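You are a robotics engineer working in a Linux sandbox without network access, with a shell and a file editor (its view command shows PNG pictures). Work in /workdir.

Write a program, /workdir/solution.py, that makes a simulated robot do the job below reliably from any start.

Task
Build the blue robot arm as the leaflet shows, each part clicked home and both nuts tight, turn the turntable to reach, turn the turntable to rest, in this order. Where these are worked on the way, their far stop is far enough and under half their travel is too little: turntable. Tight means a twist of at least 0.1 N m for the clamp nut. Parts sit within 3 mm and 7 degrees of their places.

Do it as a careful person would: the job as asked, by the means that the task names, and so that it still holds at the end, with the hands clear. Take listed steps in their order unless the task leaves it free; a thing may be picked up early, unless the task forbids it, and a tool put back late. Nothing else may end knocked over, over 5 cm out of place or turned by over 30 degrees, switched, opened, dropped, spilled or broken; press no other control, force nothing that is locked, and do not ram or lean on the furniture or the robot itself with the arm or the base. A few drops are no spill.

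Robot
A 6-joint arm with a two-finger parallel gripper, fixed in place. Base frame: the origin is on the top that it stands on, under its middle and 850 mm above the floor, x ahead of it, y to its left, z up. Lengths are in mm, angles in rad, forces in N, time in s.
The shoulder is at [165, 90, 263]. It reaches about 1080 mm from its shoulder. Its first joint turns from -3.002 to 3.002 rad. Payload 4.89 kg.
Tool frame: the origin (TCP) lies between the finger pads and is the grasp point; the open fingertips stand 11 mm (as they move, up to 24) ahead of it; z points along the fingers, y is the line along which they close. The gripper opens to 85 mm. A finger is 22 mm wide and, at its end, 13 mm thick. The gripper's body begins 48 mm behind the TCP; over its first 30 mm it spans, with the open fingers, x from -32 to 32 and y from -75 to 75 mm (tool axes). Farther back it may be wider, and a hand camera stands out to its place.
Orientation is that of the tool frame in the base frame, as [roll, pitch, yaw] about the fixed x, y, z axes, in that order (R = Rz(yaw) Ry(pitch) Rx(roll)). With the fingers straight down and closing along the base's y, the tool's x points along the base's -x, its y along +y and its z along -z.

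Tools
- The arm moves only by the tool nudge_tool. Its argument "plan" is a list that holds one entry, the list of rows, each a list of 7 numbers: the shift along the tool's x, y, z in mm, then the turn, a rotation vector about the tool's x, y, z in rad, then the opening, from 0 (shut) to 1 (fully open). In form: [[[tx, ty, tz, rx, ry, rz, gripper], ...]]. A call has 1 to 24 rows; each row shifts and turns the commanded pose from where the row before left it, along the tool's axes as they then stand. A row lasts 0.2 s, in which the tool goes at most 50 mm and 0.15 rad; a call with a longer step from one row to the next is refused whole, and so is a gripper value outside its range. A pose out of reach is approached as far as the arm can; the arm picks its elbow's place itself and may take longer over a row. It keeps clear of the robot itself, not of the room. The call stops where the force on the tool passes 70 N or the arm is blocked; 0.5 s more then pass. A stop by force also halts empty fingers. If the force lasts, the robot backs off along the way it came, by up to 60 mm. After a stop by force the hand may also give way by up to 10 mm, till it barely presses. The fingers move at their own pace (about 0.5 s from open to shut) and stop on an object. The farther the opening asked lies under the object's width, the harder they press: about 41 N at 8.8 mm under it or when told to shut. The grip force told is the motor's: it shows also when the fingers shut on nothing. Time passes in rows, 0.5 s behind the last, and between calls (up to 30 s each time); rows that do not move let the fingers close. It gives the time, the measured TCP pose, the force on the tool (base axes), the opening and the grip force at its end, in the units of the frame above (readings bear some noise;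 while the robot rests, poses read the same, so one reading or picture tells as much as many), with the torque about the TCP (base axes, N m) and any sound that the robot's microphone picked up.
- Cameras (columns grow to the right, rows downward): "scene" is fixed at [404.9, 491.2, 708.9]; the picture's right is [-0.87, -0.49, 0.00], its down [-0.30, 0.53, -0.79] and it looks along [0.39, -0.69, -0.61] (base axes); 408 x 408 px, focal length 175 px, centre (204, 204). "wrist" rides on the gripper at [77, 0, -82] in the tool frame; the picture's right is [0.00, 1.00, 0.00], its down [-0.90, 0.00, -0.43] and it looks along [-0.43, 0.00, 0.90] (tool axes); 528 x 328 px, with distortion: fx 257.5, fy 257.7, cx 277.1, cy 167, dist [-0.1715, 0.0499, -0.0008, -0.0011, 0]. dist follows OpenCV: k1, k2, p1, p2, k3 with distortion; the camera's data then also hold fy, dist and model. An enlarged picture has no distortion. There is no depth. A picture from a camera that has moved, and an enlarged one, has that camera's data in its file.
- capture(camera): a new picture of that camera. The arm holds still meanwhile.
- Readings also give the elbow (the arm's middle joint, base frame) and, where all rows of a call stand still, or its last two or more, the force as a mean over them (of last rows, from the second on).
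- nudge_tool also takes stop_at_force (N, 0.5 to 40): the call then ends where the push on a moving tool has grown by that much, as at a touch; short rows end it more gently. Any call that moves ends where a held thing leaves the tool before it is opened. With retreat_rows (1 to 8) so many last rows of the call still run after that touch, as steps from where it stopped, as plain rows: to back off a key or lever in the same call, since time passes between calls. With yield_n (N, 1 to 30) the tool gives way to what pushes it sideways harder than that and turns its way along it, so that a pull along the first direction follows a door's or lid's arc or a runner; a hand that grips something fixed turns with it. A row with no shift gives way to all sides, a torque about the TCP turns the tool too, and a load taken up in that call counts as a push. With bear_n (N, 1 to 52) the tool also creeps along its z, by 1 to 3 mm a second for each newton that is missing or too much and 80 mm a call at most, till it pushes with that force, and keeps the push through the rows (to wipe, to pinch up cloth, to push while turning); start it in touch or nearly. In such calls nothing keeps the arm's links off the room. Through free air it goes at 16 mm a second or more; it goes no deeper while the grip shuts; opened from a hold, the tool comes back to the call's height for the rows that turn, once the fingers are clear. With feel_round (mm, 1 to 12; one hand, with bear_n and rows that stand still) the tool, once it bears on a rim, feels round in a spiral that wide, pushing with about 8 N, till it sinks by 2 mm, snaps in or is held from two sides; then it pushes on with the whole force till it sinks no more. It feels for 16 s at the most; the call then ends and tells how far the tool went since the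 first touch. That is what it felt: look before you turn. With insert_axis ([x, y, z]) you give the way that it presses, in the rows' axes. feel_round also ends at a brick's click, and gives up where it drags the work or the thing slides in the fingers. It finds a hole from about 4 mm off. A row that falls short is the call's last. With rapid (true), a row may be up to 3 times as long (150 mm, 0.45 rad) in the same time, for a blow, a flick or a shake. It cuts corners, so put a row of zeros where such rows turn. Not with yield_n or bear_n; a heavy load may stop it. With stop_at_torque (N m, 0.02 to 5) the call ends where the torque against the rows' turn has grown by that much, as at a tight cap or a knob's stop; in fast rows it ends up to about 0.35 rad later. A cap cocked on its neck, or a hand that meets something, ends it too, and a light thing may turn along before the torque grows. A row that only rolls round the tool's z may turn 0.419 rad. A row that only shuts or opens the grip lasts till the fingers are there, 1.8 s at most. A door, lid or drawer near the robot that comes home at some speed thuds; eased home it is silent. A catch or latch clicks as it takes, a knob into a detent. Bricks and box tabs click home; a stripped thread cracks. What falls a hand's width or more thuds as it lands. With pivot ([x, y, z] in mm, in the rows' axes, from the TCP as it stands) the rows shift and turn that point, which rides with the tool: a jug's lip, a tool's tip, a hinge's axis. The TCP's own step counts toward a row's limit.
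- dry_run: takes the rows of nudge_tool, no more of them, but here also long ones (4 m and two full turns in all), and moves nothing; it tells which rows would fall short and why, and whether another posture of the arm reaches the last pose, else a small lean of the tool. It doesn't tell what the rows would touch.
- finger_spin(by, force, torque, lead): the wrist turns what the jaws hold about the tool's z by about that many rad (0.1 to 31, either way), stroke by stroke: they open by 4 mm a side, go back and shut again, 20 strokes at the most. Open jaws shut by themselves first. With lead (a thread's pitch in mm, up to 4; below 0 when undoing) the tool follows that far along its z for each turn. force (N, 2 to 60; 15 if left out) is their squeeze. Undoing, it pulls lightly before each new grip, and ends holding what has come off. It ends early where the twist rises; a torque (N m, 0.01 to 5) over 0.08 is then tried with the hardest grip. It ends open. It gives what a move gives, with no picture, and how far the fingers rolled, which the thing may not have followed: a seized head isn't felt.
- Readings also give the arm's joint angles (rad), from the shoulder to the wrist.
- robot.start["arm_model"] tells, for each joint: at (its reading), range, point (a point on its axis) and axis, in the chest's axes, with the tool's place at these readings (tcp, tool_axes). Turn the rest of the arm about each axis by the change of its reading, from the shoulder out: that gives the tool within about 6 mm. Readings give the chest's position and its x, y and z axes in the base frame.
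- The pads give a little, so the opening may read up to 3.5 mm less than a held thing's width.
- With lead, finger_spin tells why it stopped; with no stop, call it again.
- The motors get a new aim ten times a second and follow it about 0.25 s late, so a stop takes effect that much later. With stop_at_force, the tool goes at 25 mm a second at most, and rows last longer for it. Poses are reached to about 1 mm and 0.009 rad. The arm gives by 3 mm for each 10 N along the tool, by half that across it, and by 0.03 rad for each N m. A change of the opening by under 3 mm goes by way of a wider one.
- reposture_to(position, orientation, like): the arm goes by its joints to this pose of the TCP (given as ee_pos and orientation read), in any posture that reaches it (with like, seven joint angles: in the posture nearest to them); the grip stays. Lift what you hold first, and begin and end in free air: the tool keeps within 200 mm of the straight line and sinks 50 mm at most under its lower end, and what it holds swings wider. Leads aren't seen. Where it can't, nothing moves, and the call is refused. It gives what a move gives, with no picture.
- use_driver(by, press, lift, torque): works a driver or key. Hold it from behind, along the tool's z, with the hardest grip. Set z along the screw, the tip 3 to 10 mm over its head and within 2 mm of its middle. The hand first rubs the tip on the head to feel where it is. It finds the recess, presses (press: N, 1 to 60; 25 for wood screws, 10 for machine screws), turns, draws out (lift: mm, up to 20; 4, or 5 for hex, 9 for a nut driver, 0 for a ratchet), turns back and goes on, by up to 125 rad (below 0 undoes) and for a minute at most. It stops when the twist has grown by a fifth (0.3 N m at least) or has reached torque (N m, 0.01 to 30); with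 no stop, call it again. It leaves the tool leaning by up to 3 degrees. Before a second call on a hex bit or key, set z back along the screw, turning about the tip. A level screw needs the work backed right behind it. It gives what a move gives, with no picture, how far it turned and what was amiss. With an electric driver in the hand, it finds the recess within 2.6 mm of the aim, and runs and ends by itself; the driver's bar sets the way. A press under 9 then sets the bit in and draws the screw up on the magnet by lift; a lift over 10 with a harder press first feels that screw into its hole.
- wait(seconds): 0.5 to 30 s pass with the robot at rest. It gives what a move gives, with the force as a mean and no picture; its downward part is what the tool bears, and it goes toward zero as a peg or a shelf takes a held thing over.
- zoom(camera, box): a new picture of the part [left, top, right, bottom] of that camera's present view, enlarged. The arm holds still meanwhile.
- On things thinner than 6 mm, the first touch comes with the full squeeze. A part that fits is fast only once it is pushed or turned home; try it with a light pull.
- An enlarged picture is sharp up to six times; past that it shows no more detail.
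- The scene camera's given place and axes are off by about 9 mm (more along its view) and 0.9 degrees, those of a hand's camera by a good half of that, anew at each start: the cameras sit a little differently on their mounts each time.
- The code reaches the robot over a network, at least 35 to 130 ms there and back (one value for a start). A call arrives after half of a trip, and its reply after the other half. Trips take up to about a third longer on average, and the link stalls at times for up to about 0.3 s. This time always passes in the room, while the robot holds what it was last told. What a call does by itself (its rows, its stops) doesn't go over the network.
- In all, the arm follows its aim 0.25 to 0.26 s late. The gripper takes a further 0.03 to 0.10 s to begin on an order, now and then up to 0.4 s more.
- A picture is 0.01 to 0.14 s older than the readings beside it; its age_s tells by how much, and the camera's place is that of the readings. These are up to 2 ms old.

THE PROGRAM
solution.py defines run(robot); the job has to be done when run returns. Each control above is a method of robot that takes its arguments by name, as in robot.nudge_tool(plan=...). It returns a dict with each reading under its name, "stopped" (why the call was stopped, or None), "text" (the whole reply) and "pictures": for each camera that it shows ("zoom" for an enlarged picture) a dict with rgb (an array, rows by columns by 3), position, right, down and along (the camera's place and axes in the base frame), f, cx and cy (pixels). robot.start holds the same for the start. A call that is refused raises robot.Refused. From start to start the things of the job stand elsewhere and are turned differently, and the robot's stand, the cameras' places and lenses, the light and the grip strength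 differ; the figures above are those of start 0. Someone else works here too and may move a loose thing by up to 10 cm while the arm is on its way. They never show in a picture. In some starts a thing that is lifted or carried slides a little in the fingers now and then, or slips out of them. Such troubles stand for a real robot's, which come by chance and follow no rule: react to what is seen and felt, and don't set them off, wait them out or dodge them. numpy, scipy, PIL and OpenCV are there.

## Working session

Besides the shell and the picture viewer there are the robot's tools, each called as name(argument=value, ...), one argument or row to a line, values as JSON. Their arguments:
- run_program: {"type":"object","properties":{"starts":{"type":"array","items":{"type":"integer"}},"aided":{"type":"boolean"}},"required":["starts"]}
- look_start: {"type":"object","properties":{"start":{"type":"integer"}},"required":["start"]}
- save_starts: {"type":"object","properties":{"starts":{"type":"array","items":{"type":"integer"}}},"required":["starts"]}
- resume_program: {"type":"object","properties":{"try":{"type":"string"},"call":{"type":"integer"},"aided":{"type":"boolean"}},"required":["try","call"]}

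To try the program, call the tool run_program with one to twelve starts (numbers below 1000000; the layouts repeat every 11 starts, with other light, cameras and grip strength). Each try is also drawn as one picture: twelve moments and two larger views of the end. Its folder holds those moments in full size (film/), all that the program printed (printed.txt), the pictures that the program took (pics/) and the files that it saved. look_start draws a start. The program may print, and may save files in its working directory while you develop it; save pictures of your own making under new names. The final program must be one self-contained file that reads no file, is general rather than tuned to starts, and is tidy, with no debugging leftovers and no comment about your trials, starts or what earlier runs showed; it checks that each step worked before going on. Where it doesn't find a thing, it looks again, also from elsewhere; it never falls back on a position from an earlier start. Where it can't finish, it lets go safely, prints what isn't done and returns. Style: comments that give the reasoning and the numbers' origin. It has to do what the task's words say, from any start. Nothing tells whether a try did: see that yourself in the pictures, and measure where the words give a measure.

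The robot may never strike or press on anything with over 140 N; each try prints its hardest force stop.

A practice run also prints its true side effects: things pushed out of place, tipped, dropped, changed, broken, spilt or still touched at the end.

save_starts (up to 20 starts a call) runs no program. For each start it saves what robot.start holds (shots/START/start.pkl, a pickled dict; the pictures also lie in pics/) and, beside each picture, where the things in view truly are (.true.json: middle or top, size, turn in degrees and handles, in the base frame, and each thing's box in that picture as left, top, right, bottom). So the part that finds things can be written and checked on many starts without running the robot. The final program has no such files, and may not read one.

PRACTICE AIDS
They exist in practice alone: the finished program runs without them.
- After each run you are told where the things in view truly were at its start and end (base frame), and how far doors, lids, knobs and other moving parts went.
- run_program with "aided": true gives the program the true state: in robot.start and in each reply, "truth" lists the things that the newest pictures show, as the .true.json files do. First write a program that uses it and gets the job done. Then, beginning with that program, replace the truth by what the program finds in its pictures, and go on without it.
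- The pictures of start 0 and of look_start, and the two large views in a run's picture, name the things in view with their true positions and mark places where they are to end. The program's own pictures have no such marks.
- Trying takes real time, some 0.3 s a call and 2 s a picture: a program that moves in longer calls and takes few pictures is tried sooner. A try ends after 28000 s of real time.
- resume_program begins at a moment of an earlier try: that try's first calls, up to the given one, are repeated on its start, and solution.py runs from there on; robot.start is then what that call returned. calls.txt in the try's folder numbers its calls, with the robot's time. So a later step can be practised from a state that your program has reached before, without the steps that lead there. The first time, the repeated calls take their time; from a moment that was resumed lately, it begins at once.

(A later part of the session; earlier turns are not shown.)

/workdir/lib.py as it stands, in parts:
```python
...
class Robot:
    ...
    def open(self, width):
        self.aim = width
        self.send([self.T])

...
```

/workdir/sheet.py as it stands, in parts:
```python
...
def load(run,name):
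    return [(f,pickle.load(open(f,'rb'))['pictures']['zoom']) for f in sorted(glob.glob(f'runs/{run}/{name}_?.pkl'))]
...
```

View /workdir/m.png

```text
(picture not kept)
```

```bash
cd /workdir && cat src/f_bench.py
```

```text
# ---------------------------------------------------------------- the bench

# Shares of a part's edges that the pictures bear out. One that is there shows 0.3 to 0.8, the right part in a wrong
# attitude up to 0.4, and one that isn't there under 0.1.
PLAIN, SURE, FAIR, FAINT = 0.45, 0.35, 0.22, 0.1
RIGHT, FRONT, BACK = 460, -127, 310       # the bench's edges and the leaflet's foot, from the middle of the parts board


def spot_stand(view, near=None):
    """The base's pose in a view and its share of edges borne out: it is sought at blue patches, or all round near."""
    stand, sketch = SOLIDS["stand"], Sketch(view, 1.5 if near is None else 2)
    turns = [pose(turn=turn * Z) for turn in np.arange(0, 2 * np.pi, 0.06)]
    if near is None:
        poses = [planar(pose(sketch.rays_end(seed, DECK))) @ turn for seed in sketch.blobs("blue", 7000) for turn in turns]
    else:
        poses = [sketch.match(stand, near @ turn, anywhere=True)[0] for turn in turns]
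    if not poses:
        return None, 0.0
    T, _ = max((sketch.match(stand, T) for T in poses), key=score_of)
    return fit(stand, T, [view], (6, 3, 1.5), loose=(9, 9, 6, 0.015, 0.015, 0.1))


def likelihood(T):
    """Few parts lie upside down, and many would look much the same if they did."""
    return 1.0 if T[2, 2] > -0.7 else 0.8


def printed(T, views):
    """Only its print tells the battery's top from its bottom. Above 0 if the views show print on the top at this pose,
    below 0 if they show that face plain, 0 if they don't show it."""
    face = apply(T, np.dstack([*np.meshgrid(np.arange(-18, 16, 0.5), np.arange(-10, 10, 0.5)), np.full((40, 68), 21.7)]))
    shades = [cv2.GaussianBlur(sample(view.rgb, view.project(face)[0])[..., 0], (0, 0), 0.7) + 0.01 for view in views
              if angle(view.camera[:3, 3] - face[20, 34], T[:3, 2]) < 1.3]
    # Closing fills in thin strokes but not shadows. Strokes read under 0.8 of what is round them, a plain face over 0.93.
    return max((0.87 - np.percentile(shade / cv2.morphologyEx(shade, cv2.MORPH_CLOSE, np.ones((7, 7))), 4) for shade in shades), default=0)


class Bench:
    """What is known of the things on the bench."""

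    def __init__(self):
        self.base = self.turntable = self.board = None
        self.parts = kit()

    def named(self, name):
        return next(part for part in self.parts if part.name == name)

    def things(self, but=()):
        """(solid, pose) of all that has been found, but for these parts."""
        fixed = zip(("base", "turntable", "parts board"), (self.base, self.turntable, self.board))
        return ([(SOLIDS[name], T) for name, T in fixed if T is not None]
                + [(part.solid, part.T) for part in self.parts if part.T is not None and part not in but])

    def seat_of(self, part):
        carrier = {"base": self.base, "turntable": self.turntable}.get(part.carrier)
        return (self.seat_of(self.named(part.carrier)) if carrier is None else carrier) @ part.seat

    def loose(self):
        return [part for part in self.parts if not part.seated]

    def built(self):
        """The base and the turntable, each with all that sits on it, as two solids."""
        groups = [list(SHAPES["base"]), list(SHAPES["turntable"])]
        for part in self.parts:
            if part.seated:
                on_table = part.carrier != "base"
                T = inv(self.turntable if on_table else self.base) @ self.seat_of(part)
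                groups[on_table] += [piece.moved(T) for piece in part.solid.pieces]
        return [Solid(pieces) for pieces in groups]

    def set_stand(self, base, turntable):
        self.base, self.turntable = planar(base), planar(turntable)
        for part in self.parts:
            if part.seated:
                part.T = self.seat_of(part)

    @property
    def turned(self):
        """The turntable's angle from REST."""
        return wrap(heading(self.turntable[:3, 0]) - heading(self.base[:3, 0]))

    def track(self, views, base, reaches, blockers=()):
        """Follows the turntable, and if asked the base, in new views: neither is fixed, so any push may move them.

        Returns the share of edges borne out; if that is too small, nothing is changed.
        """
        lower, upper = self.built()
        B, T, slack = self.base, self.turntable, reaches[0] / 3
        if base:
            B, support = fit(lower, B, views, reaches, [*blockers, (upper, T)], (slack, slack, 0.02, 2e-4, 2e-4, 0.01 * slack), most=900)
            T = B @ inv(self.base) @ T
        if base != "only":
            T, support = fit(upper, T, views, reaches, [*blockers, (lower, B)], (slack, slack, 0.02, 2e-4, 2e-4, 0.04 * slack), T, 1200)
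            B = B if base else shifted(B, T[:3, 3] - B[:3, 3])
        if support > FAIR:
            self.set_stand(B, T)
        return support

    def spot_work(self, view):
        """Finds the base, and the turntable's angle on it, anywhere in a view; tells whether it did."""
        known, B = (self.base, self.turntable), planar(spot_stand(view, self.base)[0])
        sketch, upper = Sketch(view, 2), self.built()[1]
        self.set_stand(B, max((B @ pose(turn=a * Z) for a in np.linspace(0, REACH, 31)), key=lambda T: sketch.match(upper, T)[1]))
        found = self.track([view], True, WIDELY) > FAIR
        if not found:
            self.set_stand(*known)
        return found

    def in_seat(self, part, views):
        """The share of a part's edges that the views bear out in its seat: 0 if they clearly show it beside or above
        that, and FAIR if they hardly show the place."""
        seat, blockers = self.seat_of(part), self.things(but=[part])
        if sum(len(Edges(part.solid, seat, view, 1, blockers, 400).points) for view in views) < 30:
            return FAIR
        held, support = fit(part.solid, seat, views, (2, 1), blockers, (0.5, 0.5, 0.1, 0.01, 0.01, 0.01))
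        free, other = fit(part.solid, seat, views, (5, 2.5, 1), blockers, (2, 2, 3, 0.1, 0.1, 0.1))
        off = gap(free, held, part.solid.centre)[0] > 2.5 or angle(free[:3, 2], Z) > 0.1
        return 0.0 if off and other > max(1.25 * support, 0.9 * SURE) else support

    def to_come(self, part):
        """(solid, pose) of the parts that will sit in the arm by the time that this one goes in, and don't yet."""
        return [(other.solid, self.seat_of(other)) for other in self.parts[:self.parts.index(part)] if not other.seated]

    def ground(self, points, spare=0.0):
        """The height of what a loose part would lie on at these points, with the raised areas widened by spare."""
        x, y, _ = np.moveaxis(apply(inv(self.base), points), -1, 0)
        height = np.where(np.hypot(x, y) < 47.7 + spare, DECK, PLATE * ((abs(x - 16) < 115.6 + spare) & (abs(y) < 65.8 + spare)))
        if self.board is not None:
            over = np.all(abs(apply(inv(self.board), points)[..., :2]) < np.add(BOARD[:2], spare), -1)
            height = np.maximum(height, BOARD[2] * over)
        return height

    def spot_board(self, views):
        """The parts board, roughly: a rectangle of wood with none round it (the floor is wood too), on a 4 mm grid."""
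        grid = np.stack([*np.meshgrid(np.arange(-900, 600, 4), np.arange(-700, 300, 4)), np.full((250, 375), BOARD[2])], -1)
        grid = apply(self.base, grid)
        wood, seen = np.zeros((2,) + grid.shape[:2], np.float32)
        for view in views:
            pixels, depth = view.project(grid)
            shows = view.inside(pixels) & (depth > 0)
            wood += shows * (lookup(view.blurred(1)[1], pixels, COLOURS.index("wood")) - 0.5)
            seen += shows
        offsets, best = np.stack(np.meshgrid(*[np.arange(-280, 281, 4)] * 2), -1), (0.0, None)
        for a in np.arange(0, np.pi, 0.03):
            beyond = (abs(offsets @ pose(turn=a * Z)[:2, :2]) - BOARD[:2]).max(2)
            inner, rim = beyond < 0, (beyond > 0) & (beyond < 20)
            score = cv2.filter2D(wood / np.maximum(seen, 1), -1, np.float32(inner / inner.sum() - rim / rim.sum()),
                                 borderType=cv2.BORDER_CONSTANT)
            if score.max() > best[0]:
                best = score.max(), planar(pose(grid.reshape(-1, 3)[score.argmax()], (a + heading(self.base[:3, 0])) * Z))
        return best

    def fit_board(self, views):
        """Sets the parts board exactly; its pegs tell which way round it lies."""
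        solid = SOLIDS["parts board"]
        T, _ = fit(solid, self.board, views, WIDELY, loose=(20, 20, 0.01, 1e-4, 1e-4, 0.1))
        pegs = Solid(solid.pieces[1:])
        self.board = planar(max((T, T @ pose(turn=np.pi * Z)), key=lambda P: fit(pegs, P, views, (2,), loose=[0.01] * 6)[1]))

    def laid(self, part, R, middle):
        """The pose of a part so turned, lying flat under this point."""
        T = pose(middle, R) @ pose(-part.solid.centre)
        return shifted(T, Z * (self.ground(middle) - apply(T, part.solid.corners)[:, 2].min()))

    def tipped(self, part, T):
        """The pose that a part sinks into from here: over an edge it tilts till its weight is lowest."""
        skin = part.solid.skin[::2]
        for step in (0.15, 0.06, 0.02, 0.006):
            poses = [about(apply(T, part.weight_at), (a * step, b * step, 0)) @ T
                     for a, b in itertools.product((0, -1, 1, -2, 2), repeat=2)]
            points = np.array([apply(P, skin) for P in poses])
            lifts = (self.ground(points) - points[..., 2]).max(1)
            T = shifted(poses[lifts.argmin()], Z * lifts.min())
        return T

    def guesses(self, part, sketch, seed, rests):
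        """The best matches round a seed (with None, anywhere in the sketch), for these attitudes and all headings."""
        def laid_at(pixel, R):
            spot = sketch.rays_end(pixel, 15)
            return self.laid(part, R, sketch.rays_end(pixel, apply(self.laid(part, R, spot), part.solid.centre)[2]))

        found = []
        for rest in rests:
            alike = sum(abs(rest[2] @ S[:3, :3] @ rest[2] - 1) < 0.01 for S in part.symmetries)
            count = int(2 * np.pi * part.solid.reach / 5 / alike) + 1
            for k in range(count):
                R = pose(turn=Z * 2 * np.pi * k / count / alike)[:3, :3] @ rest
                pixel = seed
                if seed is None:
                    T, _ = sketch.match(part.solid, laid_at(sketch.middle, R), anywhere=True)
                    pixel = sketch.pixels(apply(T, part.solid.centre))
                found.append(sketch.match(part.solid, laid_at(pixel, R)))
        return found

    def measure(self, part, T, views, reaches):
        """Fits a loose part from this pose on; returns its pose and the share of its edges borne out.

        Height and tilt show badly from above, so they are taken from how it must lie, unless the pictures clearly
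        tell otherwise (it may lean on another part).
        """
        blockers = self.things(but=[part])
        views = [view for view in views if view.inside(view.project(apply(T, part.solid.centre))[0], -10)]
        free, free_support = fit(part.solid, T, views, reaches, blockers, (8, 8, 4, 0.1, 0.1, 0.2), most=250)
        if free_support < 0.7 * FAIR:
            return free, free_support
        T, support = fit(part.solid, self.tipped(part, free), views, (2, 1.5), blockers, (3, 3, 0.03, 0.002, 0.002, 0.1), most=250)
        if support < 0.8 * free_support:
            T, support = free, 0.8 * free_support
        if part.threaded and abs(T[2, 2]) < 0.99:         # a round part is reckoned to lie with its y axis level
            T = T @ pose(turn=Z * heading(T[2, :2]))
        return T, support

    def examine(self, part, views):
        """Measures a part in close views. From afar most parts look much the same turned end for end, so that is tried too."""
        heights = range(0, part.depth, 5) if gap(part.T, self.seat_of(part))[0] < 1 else [0]      # it may stick part way in its seat
        T, support = max((self.measure(part, raised(part.T, height), views, (5, 2.5, 1.5)) for height in heights), key=score_of)
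        best = T, support * likelihood(T)
        for axis in (X, Y, Z):
            turn = about(part.solid.centre, np.pi * axis)
            if support > 0.7 * FAIR and not any(np.allclose(turn[:3, :3], S[:3, :3]) for S in part.symmetries):
                twin, share = self.measure(part, self.tipped(part, T @ turn), views, (4, 2, 1.5))
                best = max(best, (twin, 0.97 * share * likelihood(twin)), key=score_of)
        T, support = best
        if part.name == "battery pack":
            T = max(T, T @ about(part.solid.centre, np.pi * X), key=lambda P: printed(P, views) + 0.01 * P[:3, 2] @ part.T[:3, 2])
        return T, support / likelihood(best[0])

    def judge(self, part, guesses, views):
        """Fits the best few distinct guesses to all views; returns the best pose and its share of edges borne out."""
        tried, best = [], (None, 0.0)
        for T, score in sorted(guesses, key=score_of, reverse=True):
            if len(tried) == 6 or (tried and score < (0.85 if best[1] > SURE else 0.65) * tried[0][0]):
                break
            if (any(np.all(np.less(gap(T, other, part.solid.centre), (12, 0.4))) for _, other in tried)
                    or any(np.linalg.norm(apply(T, part.solid.centre) - spot) < 15 for spot in part.not_at)):
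                continue
            tried.append((score, T))
            tipped = self.tipped(part, T)
            for start in [T, tipped] if max(gap(T, tipped, part.solid.centre) / np.array([1.5, 0.04])) > 1 else [T]:
                P, support = self.measure(part, start, views, (6, 3, 1.5))
                support *= likelihood(P)
                points = apply(P, part.solid.skin[::5])
                if support > best[1] and self.on_top(points.mean(0)) and not self.taken(points, part):
                    best = P, support
        return best

    def on_top(self, point):
        """Whether a point is over the free bench: the lines of the floor and of the leaflet may look like a part."""
        x, y, _ = apply(inv(self.board), point)
        return x < RIGHT + 10 and FRONT - 10 < y < BACK - 10

    def taken(self, points, part):
        """Whether a good share of these points lies inside other things."""
        inside = points[:, 2] < self.ground(points) - 3
        for other in self.parts:
            if other.T is not None and other is not part and np.linalg.norm(other.middle - points.mean(0)) < 140:
                inside |= other.solid.distance(apply(inv(other.T), points)) < 0.5
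        return inside.mean() > 0.12

    def seeds(self, part, sketches):
        """(sketch, seed) pairs on patches of the part's colour; of seeds at one spot, that nearest to a picture's middle."""
        area = np.prod(np.sort(part.solid.high - part.solid.low)[1:]) * 0.6
        found = [(sketch, seed) for sketch in sketches for seed in sketch.blobs(part.colour, area)]
        others = [other for other in self.parts if other.T is not None and other is not part]
        kept, spots = [], []
        for sketch, seed in sorted(found, key=lambda entry: np.linalg.norm(entry[1] - entry[0].middle)):
            spot = sketch.rays_end(seed, 15)
            if (all(np.linalg.norm(spot - other) > 14 for other in spots)
                    and all(other.solid.distance(apply(inv(other.T), [spot]))[0] > 4 for other in others)):
                kept.append((sketch, seed))
                spots.append(spot)
        return kept

    def search(self, parts, views, enough=SURE):
        """Looks for these parts in the views, till enough of their edges are borne out: the large ones first, and
        first as they usually lie and by their colour."""
        sketches = [Sketch(view, 1.0) for view in views]
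        best = {part: 0.0 for part in parts}
        for usual, by_colour in ((True, True), (True, False), (False, True), (False, False)):
            for part in sorted(parts, key=lambda part: -part.solid.reach):
                if best[part] >= enough or (by_colour and part.colour == "white"):
                    continue
                rests = [R for k, R in enumerate(part.rests) if usual == (k == 0 or R[2, 2] > 0.95)]
                seeds = self.seeds(part, sketches) if by_colour else [(sketch, None) for sketch in sketches]
                guesses = [guess for sketch, seed in seeds for guess in self.guesses(part, sketch, seed, rests)]
                T, support = self.judge(part, guesses, views)
                if support > max(best[part] * 1.1, FAIR):
                    part.T, best[part] = T, support
        return best
```

```bash
cd /workdir && sed -n 1,330p src/h_job.py
```

```text
# ---------------------------------------------------------------- the job

PITCH = 0.8                   # of the M5 studs
TIGHT_TWIST = 0.11            # N m; a nut is tight from 0.1 on


def insist(step, *arguments):
    """Takes a step, and up to twice more if it meets with a setback."""
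    for _ in range(2):
        with contextlib.suppress(Setback):
            return step(*arguments)
    return step(*arguments)


class Job:
    def __init__(self, robot):
        self.arm, self.bench = Robot(robot), Bench()
        self.held = self.H = self.grip = None     # the part in the hand, its pose in the tool's frame, and the grasp's number
        self.reached = self.rested = False
        self.doubts = []

    # ------------------------------------------------------------ moving

    def check_hold(self):
        """A part that has left the fingers will first be sought right under them: in its seat, if that is there."""
        arm, part = self.arm, self.held
        if part and (arm.width < part.grasps.width[self.grip] - 5 or "left the tool" in (arm.stopped or "")):
            T, seat, self.held = arm.T @ self.H, self.bench.seat_of(part), None
            part.T = seat if np.linalg.norm((T - seat)[:2, 3]) < 15 else self.bench.laid(part, T[:3, :3], arm.T[:3, 3])
            raise Setback("it slipped out of the fingers")

    def travel(self, goal, opening=None):
        """Goes to a tool pose by a free way. An empty hand takes a narrower opening first, a wider one on arrival."""
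        arm = self.arm
        opening = arm.aim if self.held or opening is None else min(FULL, opening)
        if opening < arm.aim:
            arm.open(opening)
        bodies = [(np.eye(4), swept(round(arm.width)))] + ([(self.H, self.held.solid.boxes)] if self.held else [])
        stops = Course(Space(self.bench, [self.held], arm.T[:3, 3]), bodies).way(arm.T, goal)
        if stops is None:
            raise NoWay("no free way was found")
        for stop in stops:
            arrived = arm.move(stop)
            self.check_hold()
            if not arrived:
                raise Setback(f"the arm stopped on its way: {arm.stopped}")
        if opening > arm.aim:
            arm.open(opening)

    def visit(self, target, distance, rolls=(0,), acrosses=(0,), **wishes):
        """Brings the camera before a point; tells whether there is a free place for it and a way there."""
        T = Space(self.bench).stance(target, distance, rolls, acrosses, **wishes)
        if T is not None:
            with contextlib.suppress(NoWay):
                self.travel(T, FULL)
                return True
        return False

    # ------------------------------------------------------------ looking

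    def close_looks(self, target, size, distance=210):
        """Two views of a point along sight lines that lie well apart."""
        views, sight = [], None
        for _ in range(2):
            if any(self.visit(target, far, (0, 1.5, -1.5), (0, 0.45, -0.45), unlike=sight) for far in (distance, 1.5 * distance)):
                views.append(self.arm.look(target, size))
                sight = target - views[-1].camera[:3, 3]
        if not views:
            raise Setback("the camera cannot be brought there")
        return views

    def find_base(self):
        """Finds the base by its blue turntable, from high over the bench ahead, then to either side."""
        arm = self.arm
        arm.move(within_reach(raised(arm.T, max(0, 400 - arm.T[2, 3]))))
        for bearing in (0, -0.5, 0.5, -1, 0):
            outward = level(bearing)
            arm.move(tool_pose(FIRST_AXIS + 520 * outward + 250 * Z, 0.45 * outward - Z, 0))
            sketch = Sketch(arm.look(FIRST_AXIS + 720 * outward - 263 * Z, 2000, balance=True), 2.5)
            spots = [sketch.rays_end(seed, DECK) for seed in sketch.blobs("blue", 6000)]
            spots = [spot for spot in spots if np.linalg.norm(spot - FIRST_AXIS) < 1200][:4]
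            T, support = max((spot_stand(arm.look(spot, 260, balance=True)) for spot in spots), key=score_of, default=(None, 0))
            if support > FAIR:
                self.bench.set_stand(T, T)
                if self.calibrate():
                    return
        raise Stuck("the base was not found")

    def seek_base(self):
        """Finds the base anew when it is not as it was: someone may have moved it."""
        last = self.bench.base[:3, 3]
        if not any(self.visit(last, 520, (roll,)) and self.bench.spot_work(self.arm.look(last, 440)) for roll in (0, 1.5, -1.5)):
            raise Stuck("the base is no longer to be found")

    def look_at_work(self, point, size, distance):
        """Two views of a point (in the turntable's frame) in which the base and the turntable have been followed."""
        for _ in range(2):
            views = self.close_looks(apply(self.bench.turntable, point), size, distance)
            if self.bench.track(views, True, WIDELY) > FAIR:
                break
            self.seek_base()
        return views

    def calibrate(self):
        """The camera sits up to a centimetre off its told place. Views of the base that differ in distance, in roll
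        and in where it lies in the picture tell that from the base's own place."""
        target, views = self.bench.base[:3, 3] + 60 * Z, []
        for distance, roll, across in ((400, 0, 0), (270, 0, 0.55), (180, 0, 0), (270, 1.6, -0.5), (220, -1.6, 0), (270, -1.6, 0.5)):
            if self.visit(target, distance, (roll,), (across,)):
                views.append(self.arm.look(target, 140))
        if len(views) < 4:
            return False
        T, supports = calibrate(SOLIDS["stand"], self.bench.base, views)
        if sorted(supports)[1] < 0.8 * SURE:      # glare may spoil one view
            self.arm.mount[:] = np.eye(4)
            return False
        self.bench.set_stand(T, T)
        return True

    def bring_base_near(self):
        """The nuts are spun with the hand upright, which the arm can do to 915 mm from its first axis. A base that
        stands too far off for that is slid nearer by its servo cradle (48 mm wide), though less than 5 cm."""
        arm, bench = self.arm, self.bench
        first = bench.base[:3, 3]
        inward = (FIRST_AXIS - first) * (1, 1, 0)
        way = min(44, np.linalg.norm(inward) - 845)
        if way < 20:
            return
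        grips = [within_reach(bench.turntable @ pose((0, -3, 70.7 + fingertip(48)), axes(-Z, side * Y))) for side in SIDES]
        grip = min(grips, key=lambda T: abs(roll_of(T) + 0.5))
        self.travel(within_reach(raised(grip, 35)), 48 + ROOM)
        if arm.move(grip, step=5, stop_at_force=6) or gap(arm.T, grip)[0] < 2:
            arm.open(0)
            start, goal = arm.T, shifted(arm.T, way * unit(inward))
            for _ in range(3):        # the arm gives by some mm under the 12 N that it takes
                if gap(arm.T, goal)[0] < 2 or not arm.move(goal, step=3, stop_at_force=30):
                    break
            moved = (arm.T[:3, 3] - start[:3, 3]) * (1, 1, 0)
            bench.set_stand(shifted(bench.base, moved), shifted(bench.turntable, moved))
        self.let_go(48 + ROOM)
        self.look_at_work(40 * Z, 200, 280)

    def find_board(self):
        """The parts lie on and round a plywood board before the base."""
        bench, views = self.bench, []
        for x in (-180, -420, 120):
            if self.visit(apply(bench.base, (x, -200, 0)), 620):
                views.append(self.arm.look(apply(bench.base, (x, -200, 0)), 2000))
                score, T = bench.spot_board(views)
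                if score > 0.6:
                    bench.board = T
                    return
        raise Stuck("the parts board was not found")

    def tiles(self, rings):
        """Views 230 x 370 mm large that overlap along the board: first of the board itself, then of what is round it."""
        bench, views = self.bench, []
        spots = [[(x, 0, 0) for x in range(-340, 341, 170)] + [(x, 0, 0.4) for x in range(255, -256, -170)],
                 [(x, y, 0) for y in (-190, 190) for x in range(-425, 426, 170)] + [(510, 0, 0), (-510, 0, 0)]]
        for x, y, across in itertools.chain(*spots[:rings]):
            target = apply(bench.board, (x, y, 0))
            if self.visit(target, 400, acrosses=(across,)):       # the tiles overlap, so one may be left out
                views.append(self.arm.look(target, 230))
        return views

    def survey(self, views):
        """Brings what is known of the loose parts up to date with these views."""
        bench = self.bench
        for part in bench.loose():
            if part.T is not None and any(view.inside(view.project(part.middle)[0], 25) for view in views):
                T, support = bench.measure(part, part.T, views, (4, 2, 1.5))
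                part.T = T if support > FAIR else None
        bench.search([part for part in bench.loose() if part.T is None], views)

    def find_parts(self):
        views = self.tiles(1)
        self.bench.fit_board(views)
        self.survey(views)

    def locate(self, part):
        """Measures a part from close by. If it isn't where it was, it is sought round there, then farther and farther.

        In deep shade few edges show: a fair match will do if it comes up again where the part was, or if none is better.
        """
        bench, last, best = self.bench, None if part.T is None else part.middle, (None, FAIR, None)
        for rings in (None, 0, 1, 2, 2):
            if rings is not None:
                part.T = None
                if rings or last is not None:
                    self.survey(self.tiles(rings) if rings else self.close_looks(last * (1, 1, 0), 270, 330))
            if part.T is None:
                continue
            seemed = part.middle
            views = self.close_looks(seemed, part.size)
            part.T, support = bench.examine(part, views)
            if support < PLAIN:
                T = part.T
                if bench.search([part], views, PLAIN)[part] > 1.1 * support:
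                    T, support = bench.examine(part, views)
                part.T = T
            if support > (FAIR if rings == 0 and np.linalg.norm(part.middle - last) < 5 else 0.8 * SURE):
                return views if np.linalg.norm(part.middle - seemed) < 12 else self.locate(part)
            best = max(best, (part.T, support, views), key=score_of)
            if rings is not None:
                part.not_at.append(seemed)
        part.T, _, views = best
        if part.T is None:
            raise Stuck(f"the {part.name} was not found")
        part.not_at.clear()
        return views

    def regard(self, view):
        """Sees where the held part is between the pads.

        One picture tells little along its sight line. So a small shift is taken to lie across that line; a large one
        is a slide, which goes straight down, or a swing about the pads.
        """
        arm, solid = self.arm, self.held.solid
        T, pads, close = arm.T @ self.H, apply(arm.T, Z * (fingertip(arm.width) - 4)), arm.T[:3, 1]
        sight, down = (pose(pads, axes(way - close * (way @ close), cross(close, way))) for way in (pads - view.camera[:3, 3], -Z))
        P, support = fit(solid, T, [view], (1.5, 1), (), (1, 0.3, 0.15, 0.01, 0.015, 0.01), sight)
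        shifted_far = gap(P, T, apply(inv(T), pads))[0] > 1.2
        if shifted_far or support < SURE:
            slid, other = max((fit(solid, T, [view], (4, 2, 1), (), (0.3, 0.3, 5, 0.01, 0.15, 0.01), down,
                                   first=shifted(about(pads, swing * close) @ T, far * down[:3, 2]))
                               for far, swing in itertools.product((0, 4, 9), (0, -0.2, 0.2, -0.45, 0.45))), key=score_of)
            if other > support + (-0.03 if shifted_far else 0.1):
                P, support = slid, other
        if support > 0.7 * FAIR:
            self.H = inv(arm.T) @ P

    def inspect(self):
        """Looks over all that has been built; what has come off counts as loose again. Tells whether all sits."""
        bench, shares = self.bench, {"base": 1.0, "turntable": 1.0}
        built, split = [part for part in bench.parts if part.seated], bench.parts.index(bench.named("upper arm"))
        for group, low in ((bench.parts[:split], True), (bench.parts[split:], False)):
            parts = [part for part in group if part.seated]
            if not parts:
                continue
            corners = np.vstack([apply(inv(bench.turntable) @ part.T, part.solid.corners) for part in parts])
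            middle, size = (corners.min(0) + corners.max(0)) / 2, 0.7 * np.linalg.norm(np.ptp(corners, axis=0)) + 30
            if low:
                views = self.look_at_work(middle, max(size, 160), 300)
            else:
                views = self.close_looks(apply(bench.turntable, middle), size, 300)
                bench.track(views, False, WIDELY)
            shares.update({part.name: bench.in_seat(part, views) for part in parts})
        # A part that shows well in its seat vouches for the one that carries it, which may be all but hidden by now.
        for part in reversed(built):
            if shares[part.name] > FAIR:
                shares[part.carrier] = 1.0
        for part in built:
            shares[part.name] = min(shares[part.name], shares.get(part.carrier, 0.0))
            part.seated = shares[part.name] > FAINT
        return all(part.seated for part in built)

    # ------------------------------------------------------------ handling

    def take(self, part, step, views):
        """Grips a part as planned, after a last look from right before it."""
        arm, bench, grasps = self.arm, self.bench, part.grasps
        G, width = grasps.G[step.g], grasps.width[step.g]
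        self.travel(drawn_back(step.T @ G, APPROACH), width + step.room)
        view = arm.look(part.middle, part.size)
        blockers = bench.things(but=[part])
        T, support = fit(part.solid, part.T, [view], (4, 2, 1.5), blockers, (4, 4, 0.05, 0.004, 0.004, 0.1))
        if support < 0.6 * FAIR or gap(T, part.T, part.solid.centre)[0] > 3 or (gap(T, part.T)[1] > 0.08 and not part.threaded):
            raise Moved("it no longer lies where it did")
        T, _ = fit(part.solid, part.T, views + [view], (1.5, 1), blockers, (1, 1, 0.05, 0.004, 0.004, 1e-3 if part.threaded else 0.03))
        part.T = T @ inv(part.T) @ step.T
        goal = part.T @ G
        arm.settle(drawn_back(goal, 20), within=(0.6, 0.008))
        if arm.move(goal, step=4, stop_at_force=6) and gap(arm.T, goal)[0] > 0.7:
            arm.move(goal, stop_at_force=6)
        if gap(arm.T, goal)[0] > 2.5:
            arm.move(drawn_back(goal, APPROACH), step=10)
            raise Setback("the fingers met something on their way to it")
        arm.open(0)
        if not -4.5 < arm.width - width < 3:
            shut = arm.width
            self.let_go(width + step.room)
            raise Setback(f"the fingers shut to {shut:.0f} mm on it, not to {width:.0f}")
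        # The pads centre and align the part; only its place between them is left as it was.
        off = inv(arm.T) @ goal
        self.held, self.grip, self.H = part, step.g, pose(off[:3, 3] * (1, 0, 1), rotvec(off) * Y) @ inv(G)
        if step.twist:
            self.let_go(width + ROOM)
        elif self.is_fast():
            if part.threaded:
                self.tighten()
            self.leave_seated(part)
        else:
            arm.move(raised(arm.T, LIFT), step=10)
            self.check_hold()

    def is_fast(self):
        """Tries a held part that stands in its seat with a light pull: it may have clicked unheard."""
        arm, part, start = self.arm, self.held, self.arm.T
        off = apply(arm.T @ self.H, part.solid.centre) - apply(self.bench.seat_of(part), part.solid.centre)
        if np.hypot(*off[:2]) > 5 or not -10 < off[2] < part.depth:
            return False
        # The arm gives by 3 mm under the 10 N that would lift the base.
        came = arm.move(raised(start, 7), step=1, stop_at_force=5)
        self.check_hold()
        if not came:
            arm.move(start)
        return not came

    def leave_seated(self, part):
        """Lets go of a part that is home, and sees that it stays there."""
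        self.let_go(part.grasps.width[self.grip] + TIGHT)
        part.T, part.seated = self.bench.seat_of(part), True
        if self.bench.in_seat(part, [self.arm.look(part.middle, part.size)]) < FAIR and not self.inspect():
            raise Setback("it is not seen in its seat")

    def let_go(self, opening, back=APPROACH):
        arm = self.arm
        if self.held:
            self.held.T, self.held = arm.T @ self.H, None
        arm.open(min(FULL, opening))
        arm.move(within_reach(drawn_back(arm.T, back)), step=8)

    def park(self, planner):
        """Puts the held part down on the board."""
        arm, part, width = self.arm, self.held, self.held.grasps.width[self.grip]
        for _ in range(3):
            H, place = self.H, planner.parking(self.grip, self.H)
            if place is None:
                raise Setback("there is no room to put it down")
            leaving, lying = place
```

```bash
cd /workdir && sed -n 330,612p src/h_job.py
```

```text
            leaving, lying = place
            self.travel(raised(leaving @ inv(H), 20))
            self.regard(arm.look(apply(arm.T @ H, part.solid.centre), part.size))
            if np.all(np.less(gap(H, self.H, part.solid.centre), (2, 0.08))):
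                break
        stands = apply(leaving, part.solid.corners)[:, 2].min() < BOARD[2] + 0.1       # else it has to fall a few mm
        arm.move(raised(arm.T, -24 if stands else -20), step=2.5, stop_at_force=3)
        # A part that is to topple needs room to do so between the fingers.
        topples = all(angle(leaving[2, :3], (lying @ S)[2, :3]) > 0.2 for S in part.symmetries)
        wide = topples and Space(self.bench, [part], arm.T[:3, 3]).clearance(arm.T, swept(width, 40, APPROACH)) > 3
        self.let_go(width + (40 if wide else ROOM), 2 * APPROACH if topples else APPROACH)
        part.T = lying

    def insert(self, planner):
        """Brings the held part over its seat, lines it up by one picture of both, and puts it home."""
        arm, bench, part = self.arm, self.bench, self.held
        way_round, width = inv(planner.seat) @ planner.at_seat(self.grip)[0], part.grasps.width[self.grip]
        base = "only" if part.carrier == "base" else False

        def goal(height):
            return raised(bench.seat_of(part) @ way_round @ inv(self.H), height)

        for _ in range(4):
            self.travel(goal(part.depth + HOVER))
            aim = goal(0)
            view = arm.look(bench.seat_of(part)[:3, 3] + (part.depth + 10) * Z, max(110, part.size + 20))
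            self.regard(view)
            lost = all(bench.track([view], base, reaches, [(part.solid, arm.T @ self.H)]) < FAIR for reaches in (CLOSELY, WIDELY))
            if lost:
                self.seek_base()
            if part.threaded and (np.hypot(*self.H[:2, 3]) > 1.3 or gap(self.H, inv(part.grasps.G[self.grip]))[0] > 3.5):
                raise Setback("it has slid too far in the fingers to be spun")
            if lost or np.any(np.greater(gap(aim, goal(0)), (3, 0.06))):
                if Space(bench, [part], goal(0)[:3, 3]).grip_cost(goal(0), width, TIGHT, part.depth + 3) == np.inf:
                    raise Setback("as it is held now, the fingers would be in the way")
                continue
            arm.settle(goal(part.depth + 3), self.H[:3, 3], (0.35, 0.006))
            self.check_hold()
            if self.screw_on() if part.threaded else (self.press_home() or (self.height() < 3 and self.is_fast())):
                return self.leave_seated(part)
            arm.move(raised(arm.T, part.depth + 6 - self.height()), step=3, stop_at_force=10)
            self.check_hold()
        raise Setback("it did not go into its seat")

    def height(self):
        """Of the held part's foot over its seat; one that is alike on both sides may be held either way up."""
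        return min((self.arm.T @ self.H @ S)[2, 3] for S in self.held.symmetries) - self.bench.seat_of(self.held)[2, 3]

    def bear(self, force, **options):
        """Pushes straight down with this force."""
        self.arm.send([self.arm.T] * 3, bear_n=force, insert_axis=[float(v) for v in -self.arm.T[2, :3]], **options)
        self.check_hold()

    def press_home(self):
        """Lowers the held part to a touch, then feels it in and pushes till it clicks. Tells whether it is home."""
        arm, part = self.arm, self.held
        overhang = np.linalg.norm((self.bench.seat_of(part) - self.bench.turntable)[:2, 3]) > 60 and part.carrier != "base"
        arm.has_heard("snap")
        touched = not arm.move(raised(arm.T, -self.height() - 5), step=1.5 if overhang else 2.5, stop_at_force=4)
        self.check_hold()
        # Out on the forearm, more than 12 N could tip the base, which weighs little more than that.
        for force in (6, 9, 12) if overhang else (10, 15, 22):
            if arm.has_heard("snap") or (not part.clicks and touched and self.height() < 2.5):
                return True
            if not touched or self.height() < -6:
                return False
            self.bear(force, feel_round=2)
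        return arm.has_heard("snap") or (not part.clicks and self.height() < 2.5)

    def screw_on(self):
        """Sets the held nut on its stud and screws it tight; tells whether it found the stud."""
        arm = self.arm
        # The thread takes it 4.4 mm over the bar; on the stud's end it would stand 6.2 mm over it.
        touched = not arm.move(raised(arm.T, 1.5 - self.height()), step=1.5, stop_at_force=3)
        self.check_hold()
        if touched and self.height() > 5.6:
            self.bear(5, feel_round=2)
        if touched:
            self.tighten()
        return touched

    def tighten(self):
        """Spins the held nut down its stud, clockwise from above, then turns it on with the hardest grip."""
        arm, nut, width = self.arm, self.held, self.held.grasps.width[self.grip]
        seated = pose(self.bench.seat_of(nut)[:3, 3] + nut.grasps.G[self.grip][2, 3] * Z, arm.T[:3, :3])
        nut.T, self.held = arm.T @ self.H, None       # from here on the fingers keep letting go of it

        def spin(by, force, torque):
            text = arm.call("finger_spin", by=by, force=force, torque=torque, lead=PITCH)["text"]
            arm.aim = width + 8                       # as the call leaves the fingers
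            if "nothing" in text:
                self.let_go(width + ROOM)
                raise Setback("it fell off its stud")
            # The tool follows the thread even while the pads slip on the nut, and may creep aside.
            arm.move(raised(seated, max(0, arm.T[2, 3] - seated[2, 3])))
            return "rose to the torque" in text

        def stands_twist():
            arm.open(0)
            arm.send([arm.T @ pose(turn=0.025 * k * Z) for k in range(1, 25)], stop_at_torque=TIGHT_TWIST)
            stood = "torque" in (arm.stopped or "")
            arm.open(width + 8)
            return stood

        # It runs freely for 6 turns, of which a call makes 2 or 3. On the bar the twist grows by 0.1 N m in 0.15 rad.
        # The pads slip at 0.006 N m for each newton of grip, so a weak grip gets it tight but never feels 0.2 N m.
        down = 0
        for _ in range(8):
            if spin(31, 15, 0.06):
                down += 1
                spin(6, 60, 0.2)
                if stands_twist():
                    return
                if down == 3:
                    self.doubts.append(f"the {nut.name} is down, but the pads slip on it under {TIGHT_TWIST} N m")
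                    return
        self.let_go(width + ROOM)
        raise Setback("it did not come down its stud")

    # ------------------------------------------------------------ building

    def plan(self, part, straight=True):
        """A planner and its first step for a part; the step is None if there is no way."""
        planner = Planner(self.bench, part)
        steps = (planner.first_step(straight, twist) for twist in (0, 0.35, -0.35, 0.7, -0.7))
        return planner, next(filter(None, steps), None)

    def handle(self, part, straight=True):
        """Takes a part one step on: into its seat, if that is allowed and can be done in one go."""
        views = self.locate(part)
        planner, step = self.plan(part, straight)
        if step is None:
            return self.make_room(part, planner)
        try:
            self.take(part, step, views)
            if self.held and step.straight:
                self.insert(planner)
            elif self.held:
                self.park(planner)
        except Setback as setback:
            if not isinstance(setback, Moved):
                part.grasps.spurn(step.g)
            raise

    def make_room(self, part, planner):
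        """For a part that cannot be gripped where it lies: moves the loose part that is in the way, or else pushes
        the part itself into the open."""
        arm, bench = self.arm, self.bench
        skin = apply(part.T, part.solid.skin[::9])
        distance = {other: other.solid.distance(apply(inv(other.T), skin)).min()
                    for other in bench.loose() if other is not part and other.T is not None}
        near = sorted((other for other in distance if distance[other] < 40), key=distance.get)
        shove = None if near and Planner(bench, part, gone=near).first_step() else planner.shove()
        if shove is None:
            for other in near:
                if self.plan(other, False)[1]:
                    return self.handle(other, False)
            shove = planner.shove()
        if shove is None:
            raise Setback("no grip on it was found")
        push, start, opening = shove
        self.travel(drawn_back(start, APPROACH), opening)
        if arm.move(start, step=4, stop_at_force=4):
            arm.move(shifted(start, push + 4 * unit(push)), step=4, stop_at_force=5)
            part.T = bench.tipped(part, shifted(part.T, (arm.T - start)[:3, 3] - 4 * unit(push)))
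        arm.move(shifted(arm.T, -2 * unit(push)), drawn_back(arm.T, APPROACH), step=8)

    def next_part(self):
        """The part to handle next and whether it is to go into its seat. Before the arm rises and reaches out over
        the bench, the parts that would then be hard to get at are moved."""
        part, *later = self.bench.loose()
        if part.name == "upper arm":
            for other in later:
                if other.T is not None and not other.cleared and apply(inv(self.bench.base), other.middle)[1] > -150:
                    other.cleared = True
                    step = Planner(self.bench, other, self.bench.to_come(other), later[:later.index(other)] + [part]).first_step()
                    if step is None or step.cost > AGAIN + 4:
                        return other, False
        return part, True

    def recover(self):
        """After a setback: gets the hand empty and free."""
        arm, part = self.arm, self.held
        if part:
            with contextlib.suppress(Setback):
                self.park(Planner(self.bench, part))
            if self.held:
                self.put_aside()
        elif arm.aim < arm.width - 3:
            arm.open(min(FULL, arm.width + TIGHT))

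    def put_aside(self):
        """Sets the held part down as it hangs from the upright hand on the emptiest spot of the board, or, if there is
        no free way there, right where it is."""
        arm, part = self.arm, self.held
        with contextlib.suppress(Setback):
            self.travel(within_reach(tool_pose(Space(self.bench, [part]).spots(part)[0] + 150 * Z, -Z, roll_of(arm.T))))
        if self.held:
            corners = apply(arm.T @ self.H, part.solid.corners)
            arm.move(raised(arm.T, (self.bench.ground(corners) - corners[:, 2]).max() - 3), step=4, stop_at_force=3)
            self.let_go(arm.width + TIGHT)

    def build(self):
        """Puts the parts in, in order. The work is looked over at the end, and whenever something is heard to pop off."""
        tries = collections.Counter()
        while self.bench.loose() or not insist(self.inspect):
            part, straight = self.next_part()
            tries[part] += 1
            if tries[part] > 14:
                raise Stuck(f"the {part.name} could not be put in")
            try:
                self.handle(part, straight)
            except Setback as setback:
                print(f"{part.name}: {setback}")
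                self.recover()
            if self.arm.has_heard("pop"):
                insist(self.inspect)

    # ------------------------------------------------------------ the turntable

    def astride(self, turned, lean, side):
        """The tool pose with the fingers on either side of the forearm's beam, 12 mm down, at this turntable angle."""
        bench = self.bench
        beam = bench.base @ pose(turn=turned * Z) @ inv(bench.turntable) @ bench.named("forearm").T
        z = unit(np.tan(lean) * unit((bench.base[:3, 3] - FIRST_AXIS) * (1, 1, 0)) - Z)
        return pose(apply(beam, (-56, 0, 10)) - z * fingertip(22), axes(z, side * beam[:3, 0]))

    def turn_to(self, goal):
        """Leads the built arm round to one of its stops between loose fingers, which put no twist on its joints."""
        arm, bench = self.arm, self.bench
        start, way = bench.turned, 1 if goal else -1
        for lean, side in itertools.product(np.arange(0, 0.6, 0.1), SIDES):
            poses = [self.astride(turned, lean, side) for turned in np.linspace(-0.25, REACH + 0.25, 14)]
            if (all(links(T) is not None and links(drawn_back(T, APPROACH)) is not None for T in poses)
                    and abs(np.diff([roll_of(T) for T in poses])).max() < 1):
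                break
        else:
            raise Stuck("the forearm cannot be reached all the way round")
        self.travel(drawn_back(self.astride(start, lean, side), APPROACH), 22)
        if arm.move(self.astride(start, lean, side), step=3, stop_at_force=4):
            # The beam lags the fingers by about 0.07 rad. The last stretch goes at 3 mm a second, so as to touch gently.
            near = goal - way * 0.08
            if way * (near - start) > 0:
                arm.follow([self.astride(a, lean, side) for a in np.linspace(start, near, 2 + int(abs(near - start) / 0.04))], stop_at_force=7)
            else:
                near = start
            if not arm.stopped:
                arm.follow([self.astride(a, lean, side) for a in np.arange(near, goal + way * 0.2, way * 0.007)], stop_at_force=4)
            arm.move(self.astride(goal, lean, side), step=2)
            bench.set_stand(bench.base, bench.base @ pose(turn=goal * Z))
        arm.move(drawn_back(arm.T, APPROACH), step=8)
        self.look_at_work((-60, 0, 120), 300, 380)
        return abs(bench.turned - goal) < 0.05

    def do(self):
        self.find_base()
        self.bring_base_near()
        self.find_board()
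        self.find_parts()
        self.build()
        self.reached = any(insist(self.turn_to, REACH) for _ in range(3))
        self.rested = any(insist(self.turn_to, 0) for _ in range(3))

    def finish(self):
        """Leaves the hand empty, open and clear of the work, and tells what is not done."""
        if self.held:
            self.put_aside()
        if self.bench.base is not None:
            with contextlib.suppress(Setback):
                self.visit(apply(self.bench.base, (-220, -220, 0)), 420)
        undone = ([f"the {part.name} is not in" for part in self.bench.loose()] + self.doubts
                  + ["the turntable was not turned to REACH"] * (not self.reached)
                  + ["the turntable was not turned back to REST"] * (not self.rested))
        print("Not done: " + "; ".join(undone) + "." if undone else "The arm is built, and was turned to REACH and back to REST.")


def run(robot):
    job = Job(robot)
    try:
        job.do()
    except (Stuck, Setback, robot.Refused) as trouble:
        print(f"Giving up: {trouble}.")
    job.finish()
```

```bash
cd /workdir && ls shots | head -30; python - <<'E'
import json,glob
for s in range(0,11):
    f=sorted(glob.glob('shots/%d/pics/*scene*.true.json'%s))
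    if not f: continue
    d=json.load(open(f[0])); d=d if isinstance(d,list) else d.get('things',d)
    if s==0:
        for t in d: print({k:v for k,v in t.items() if k!='box'})
E
```

```text
0
1
10
2
3
4
5
6
7
8
9
{'name': 'robot arm base', 'centre': [885.0, 205.0, 31.0], 'size': [232.0, 132.0, 62.0], 'yaw': 0.0, 'tilt': 0, 'foot_top_z': [0.0, 62.0]}
{'name': 'clamp bar', 'centre': [700.0, 71.0, 12.0], 'size': [86.0, 16.0, 8.0], 'yaw': -3.0, 'tilt': 0, 'foot_top_z': [8.0, 16.0]}
{'name': 'control board', 'centre': [996.0, 20.0, 10.0], 'size': [56.0, 36.0, 20.0], 'yaw': -62.0, 'tilt': 0, 'foot_top_z': [0.0, 20.0]}
{'name': 'battery pack', 'centre': [919.0, -79.0, 19.0], 'size': [52.0, 30.0, 22.0], 'yaw': 81.0, 'tilt': 0, 'foot_top_z': [8.0, 30.0]}
{'name': 'shoulder servo', 'centre': [604.0, 106.0, 24.0], 'size': [54.0, 51.0, 38.0], 'yaw': -144.0, 'tilt': 14, 'foot_top_z': [-3.0, 52.0]}
{'name': 'clamp nut', 'centre': [1074.0, -26.0, 7.0], 'size': [17.0, 17.0, 13.0], 'yaw': -64.0, 'tilt': 0, 'foot_top_z': [0.0, 13.0]}
{'name': 'clamp nut', 'centre': [541.0, 5.0, 15.0], 'size': [17.0, 17.0, 13.0], 'yaw': 59.0, 'tilt': 0, 'foot_top_z': [8.0, 21.0]}
{'name': 'upper arm', 'centre': [486.0, 73.0, 25.0], 'size': [44.0, 40.0, 109.0], 'yaw': 153.0, 'tilt': 90, 'foot_top_z': [5.0, 45.0]}
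{'name': 'elbow servo', 'centre': [601.0, -9.0, 26.0], 'size': [46.0, 43.0, 35.0], 'yaw': -5.0, 'tilt': 0, 'foot_top_z': [8.0, 43.0]}
{'name': 'servo clip', 'centre': [467.0, -48.0, 17.0], 'size': [48.0, 14.0, 26.0], 'yaw': 9.0, 'tilt': 10, 'foot_top_z': [0.0, 35.0]}
{'name': 'forearm', 'centre': [661.0, -100.0, 20.0], 'size': [124.0, 14.0, 39.0], 'yaw': 179.0, 'tilt': 0, 'foot_top_z': [0.0, 39.0]}
{'name': 'claw plate', 'centre': [812.0, 56.0, 19.0], 'size': [76.0, 50.0, 22.0], 'yaw': 3.0, 'tilt': 0, 'foot_top_z': [8.0, 30.0]}
{'name': 'claw servo', 'centre': [707.0, 113.0, 15.0], 'size': [12.0, 32.0, 30.0], 'yaw': -156.0, 'tilt': 0, 'foot_top_z': [0.0, 30.0]}
{'name': 'claw finger', 'centre': [809.0, -78.0, 14.0], 'size': [66.0, 26.0, 12.0], 'yaw': 131.0, 'tilt': 0, 'foot_top_z': [8.0, 20.0]}
{'name': 'claw finger', 'centre': [744.0, -17.0, 14.0], 'size': [66.0, 26.0, 12.0], 'yaw': -4.0, 'tilt': 0, 'foot_top_z': [8.0, 20.0]}
{'name': 'turntable', 'centre': [869.0, 208.0, 68.0], 'handles': [[903.0, 221.0, 79.0]], 'moves': 'turns', 'axis': [0.0, 0.0, 1.0], 'pivot': [869.0, 205.0, 63.0], 'now': 0.0, 'shut_open': [0.0, 120.0]}
```

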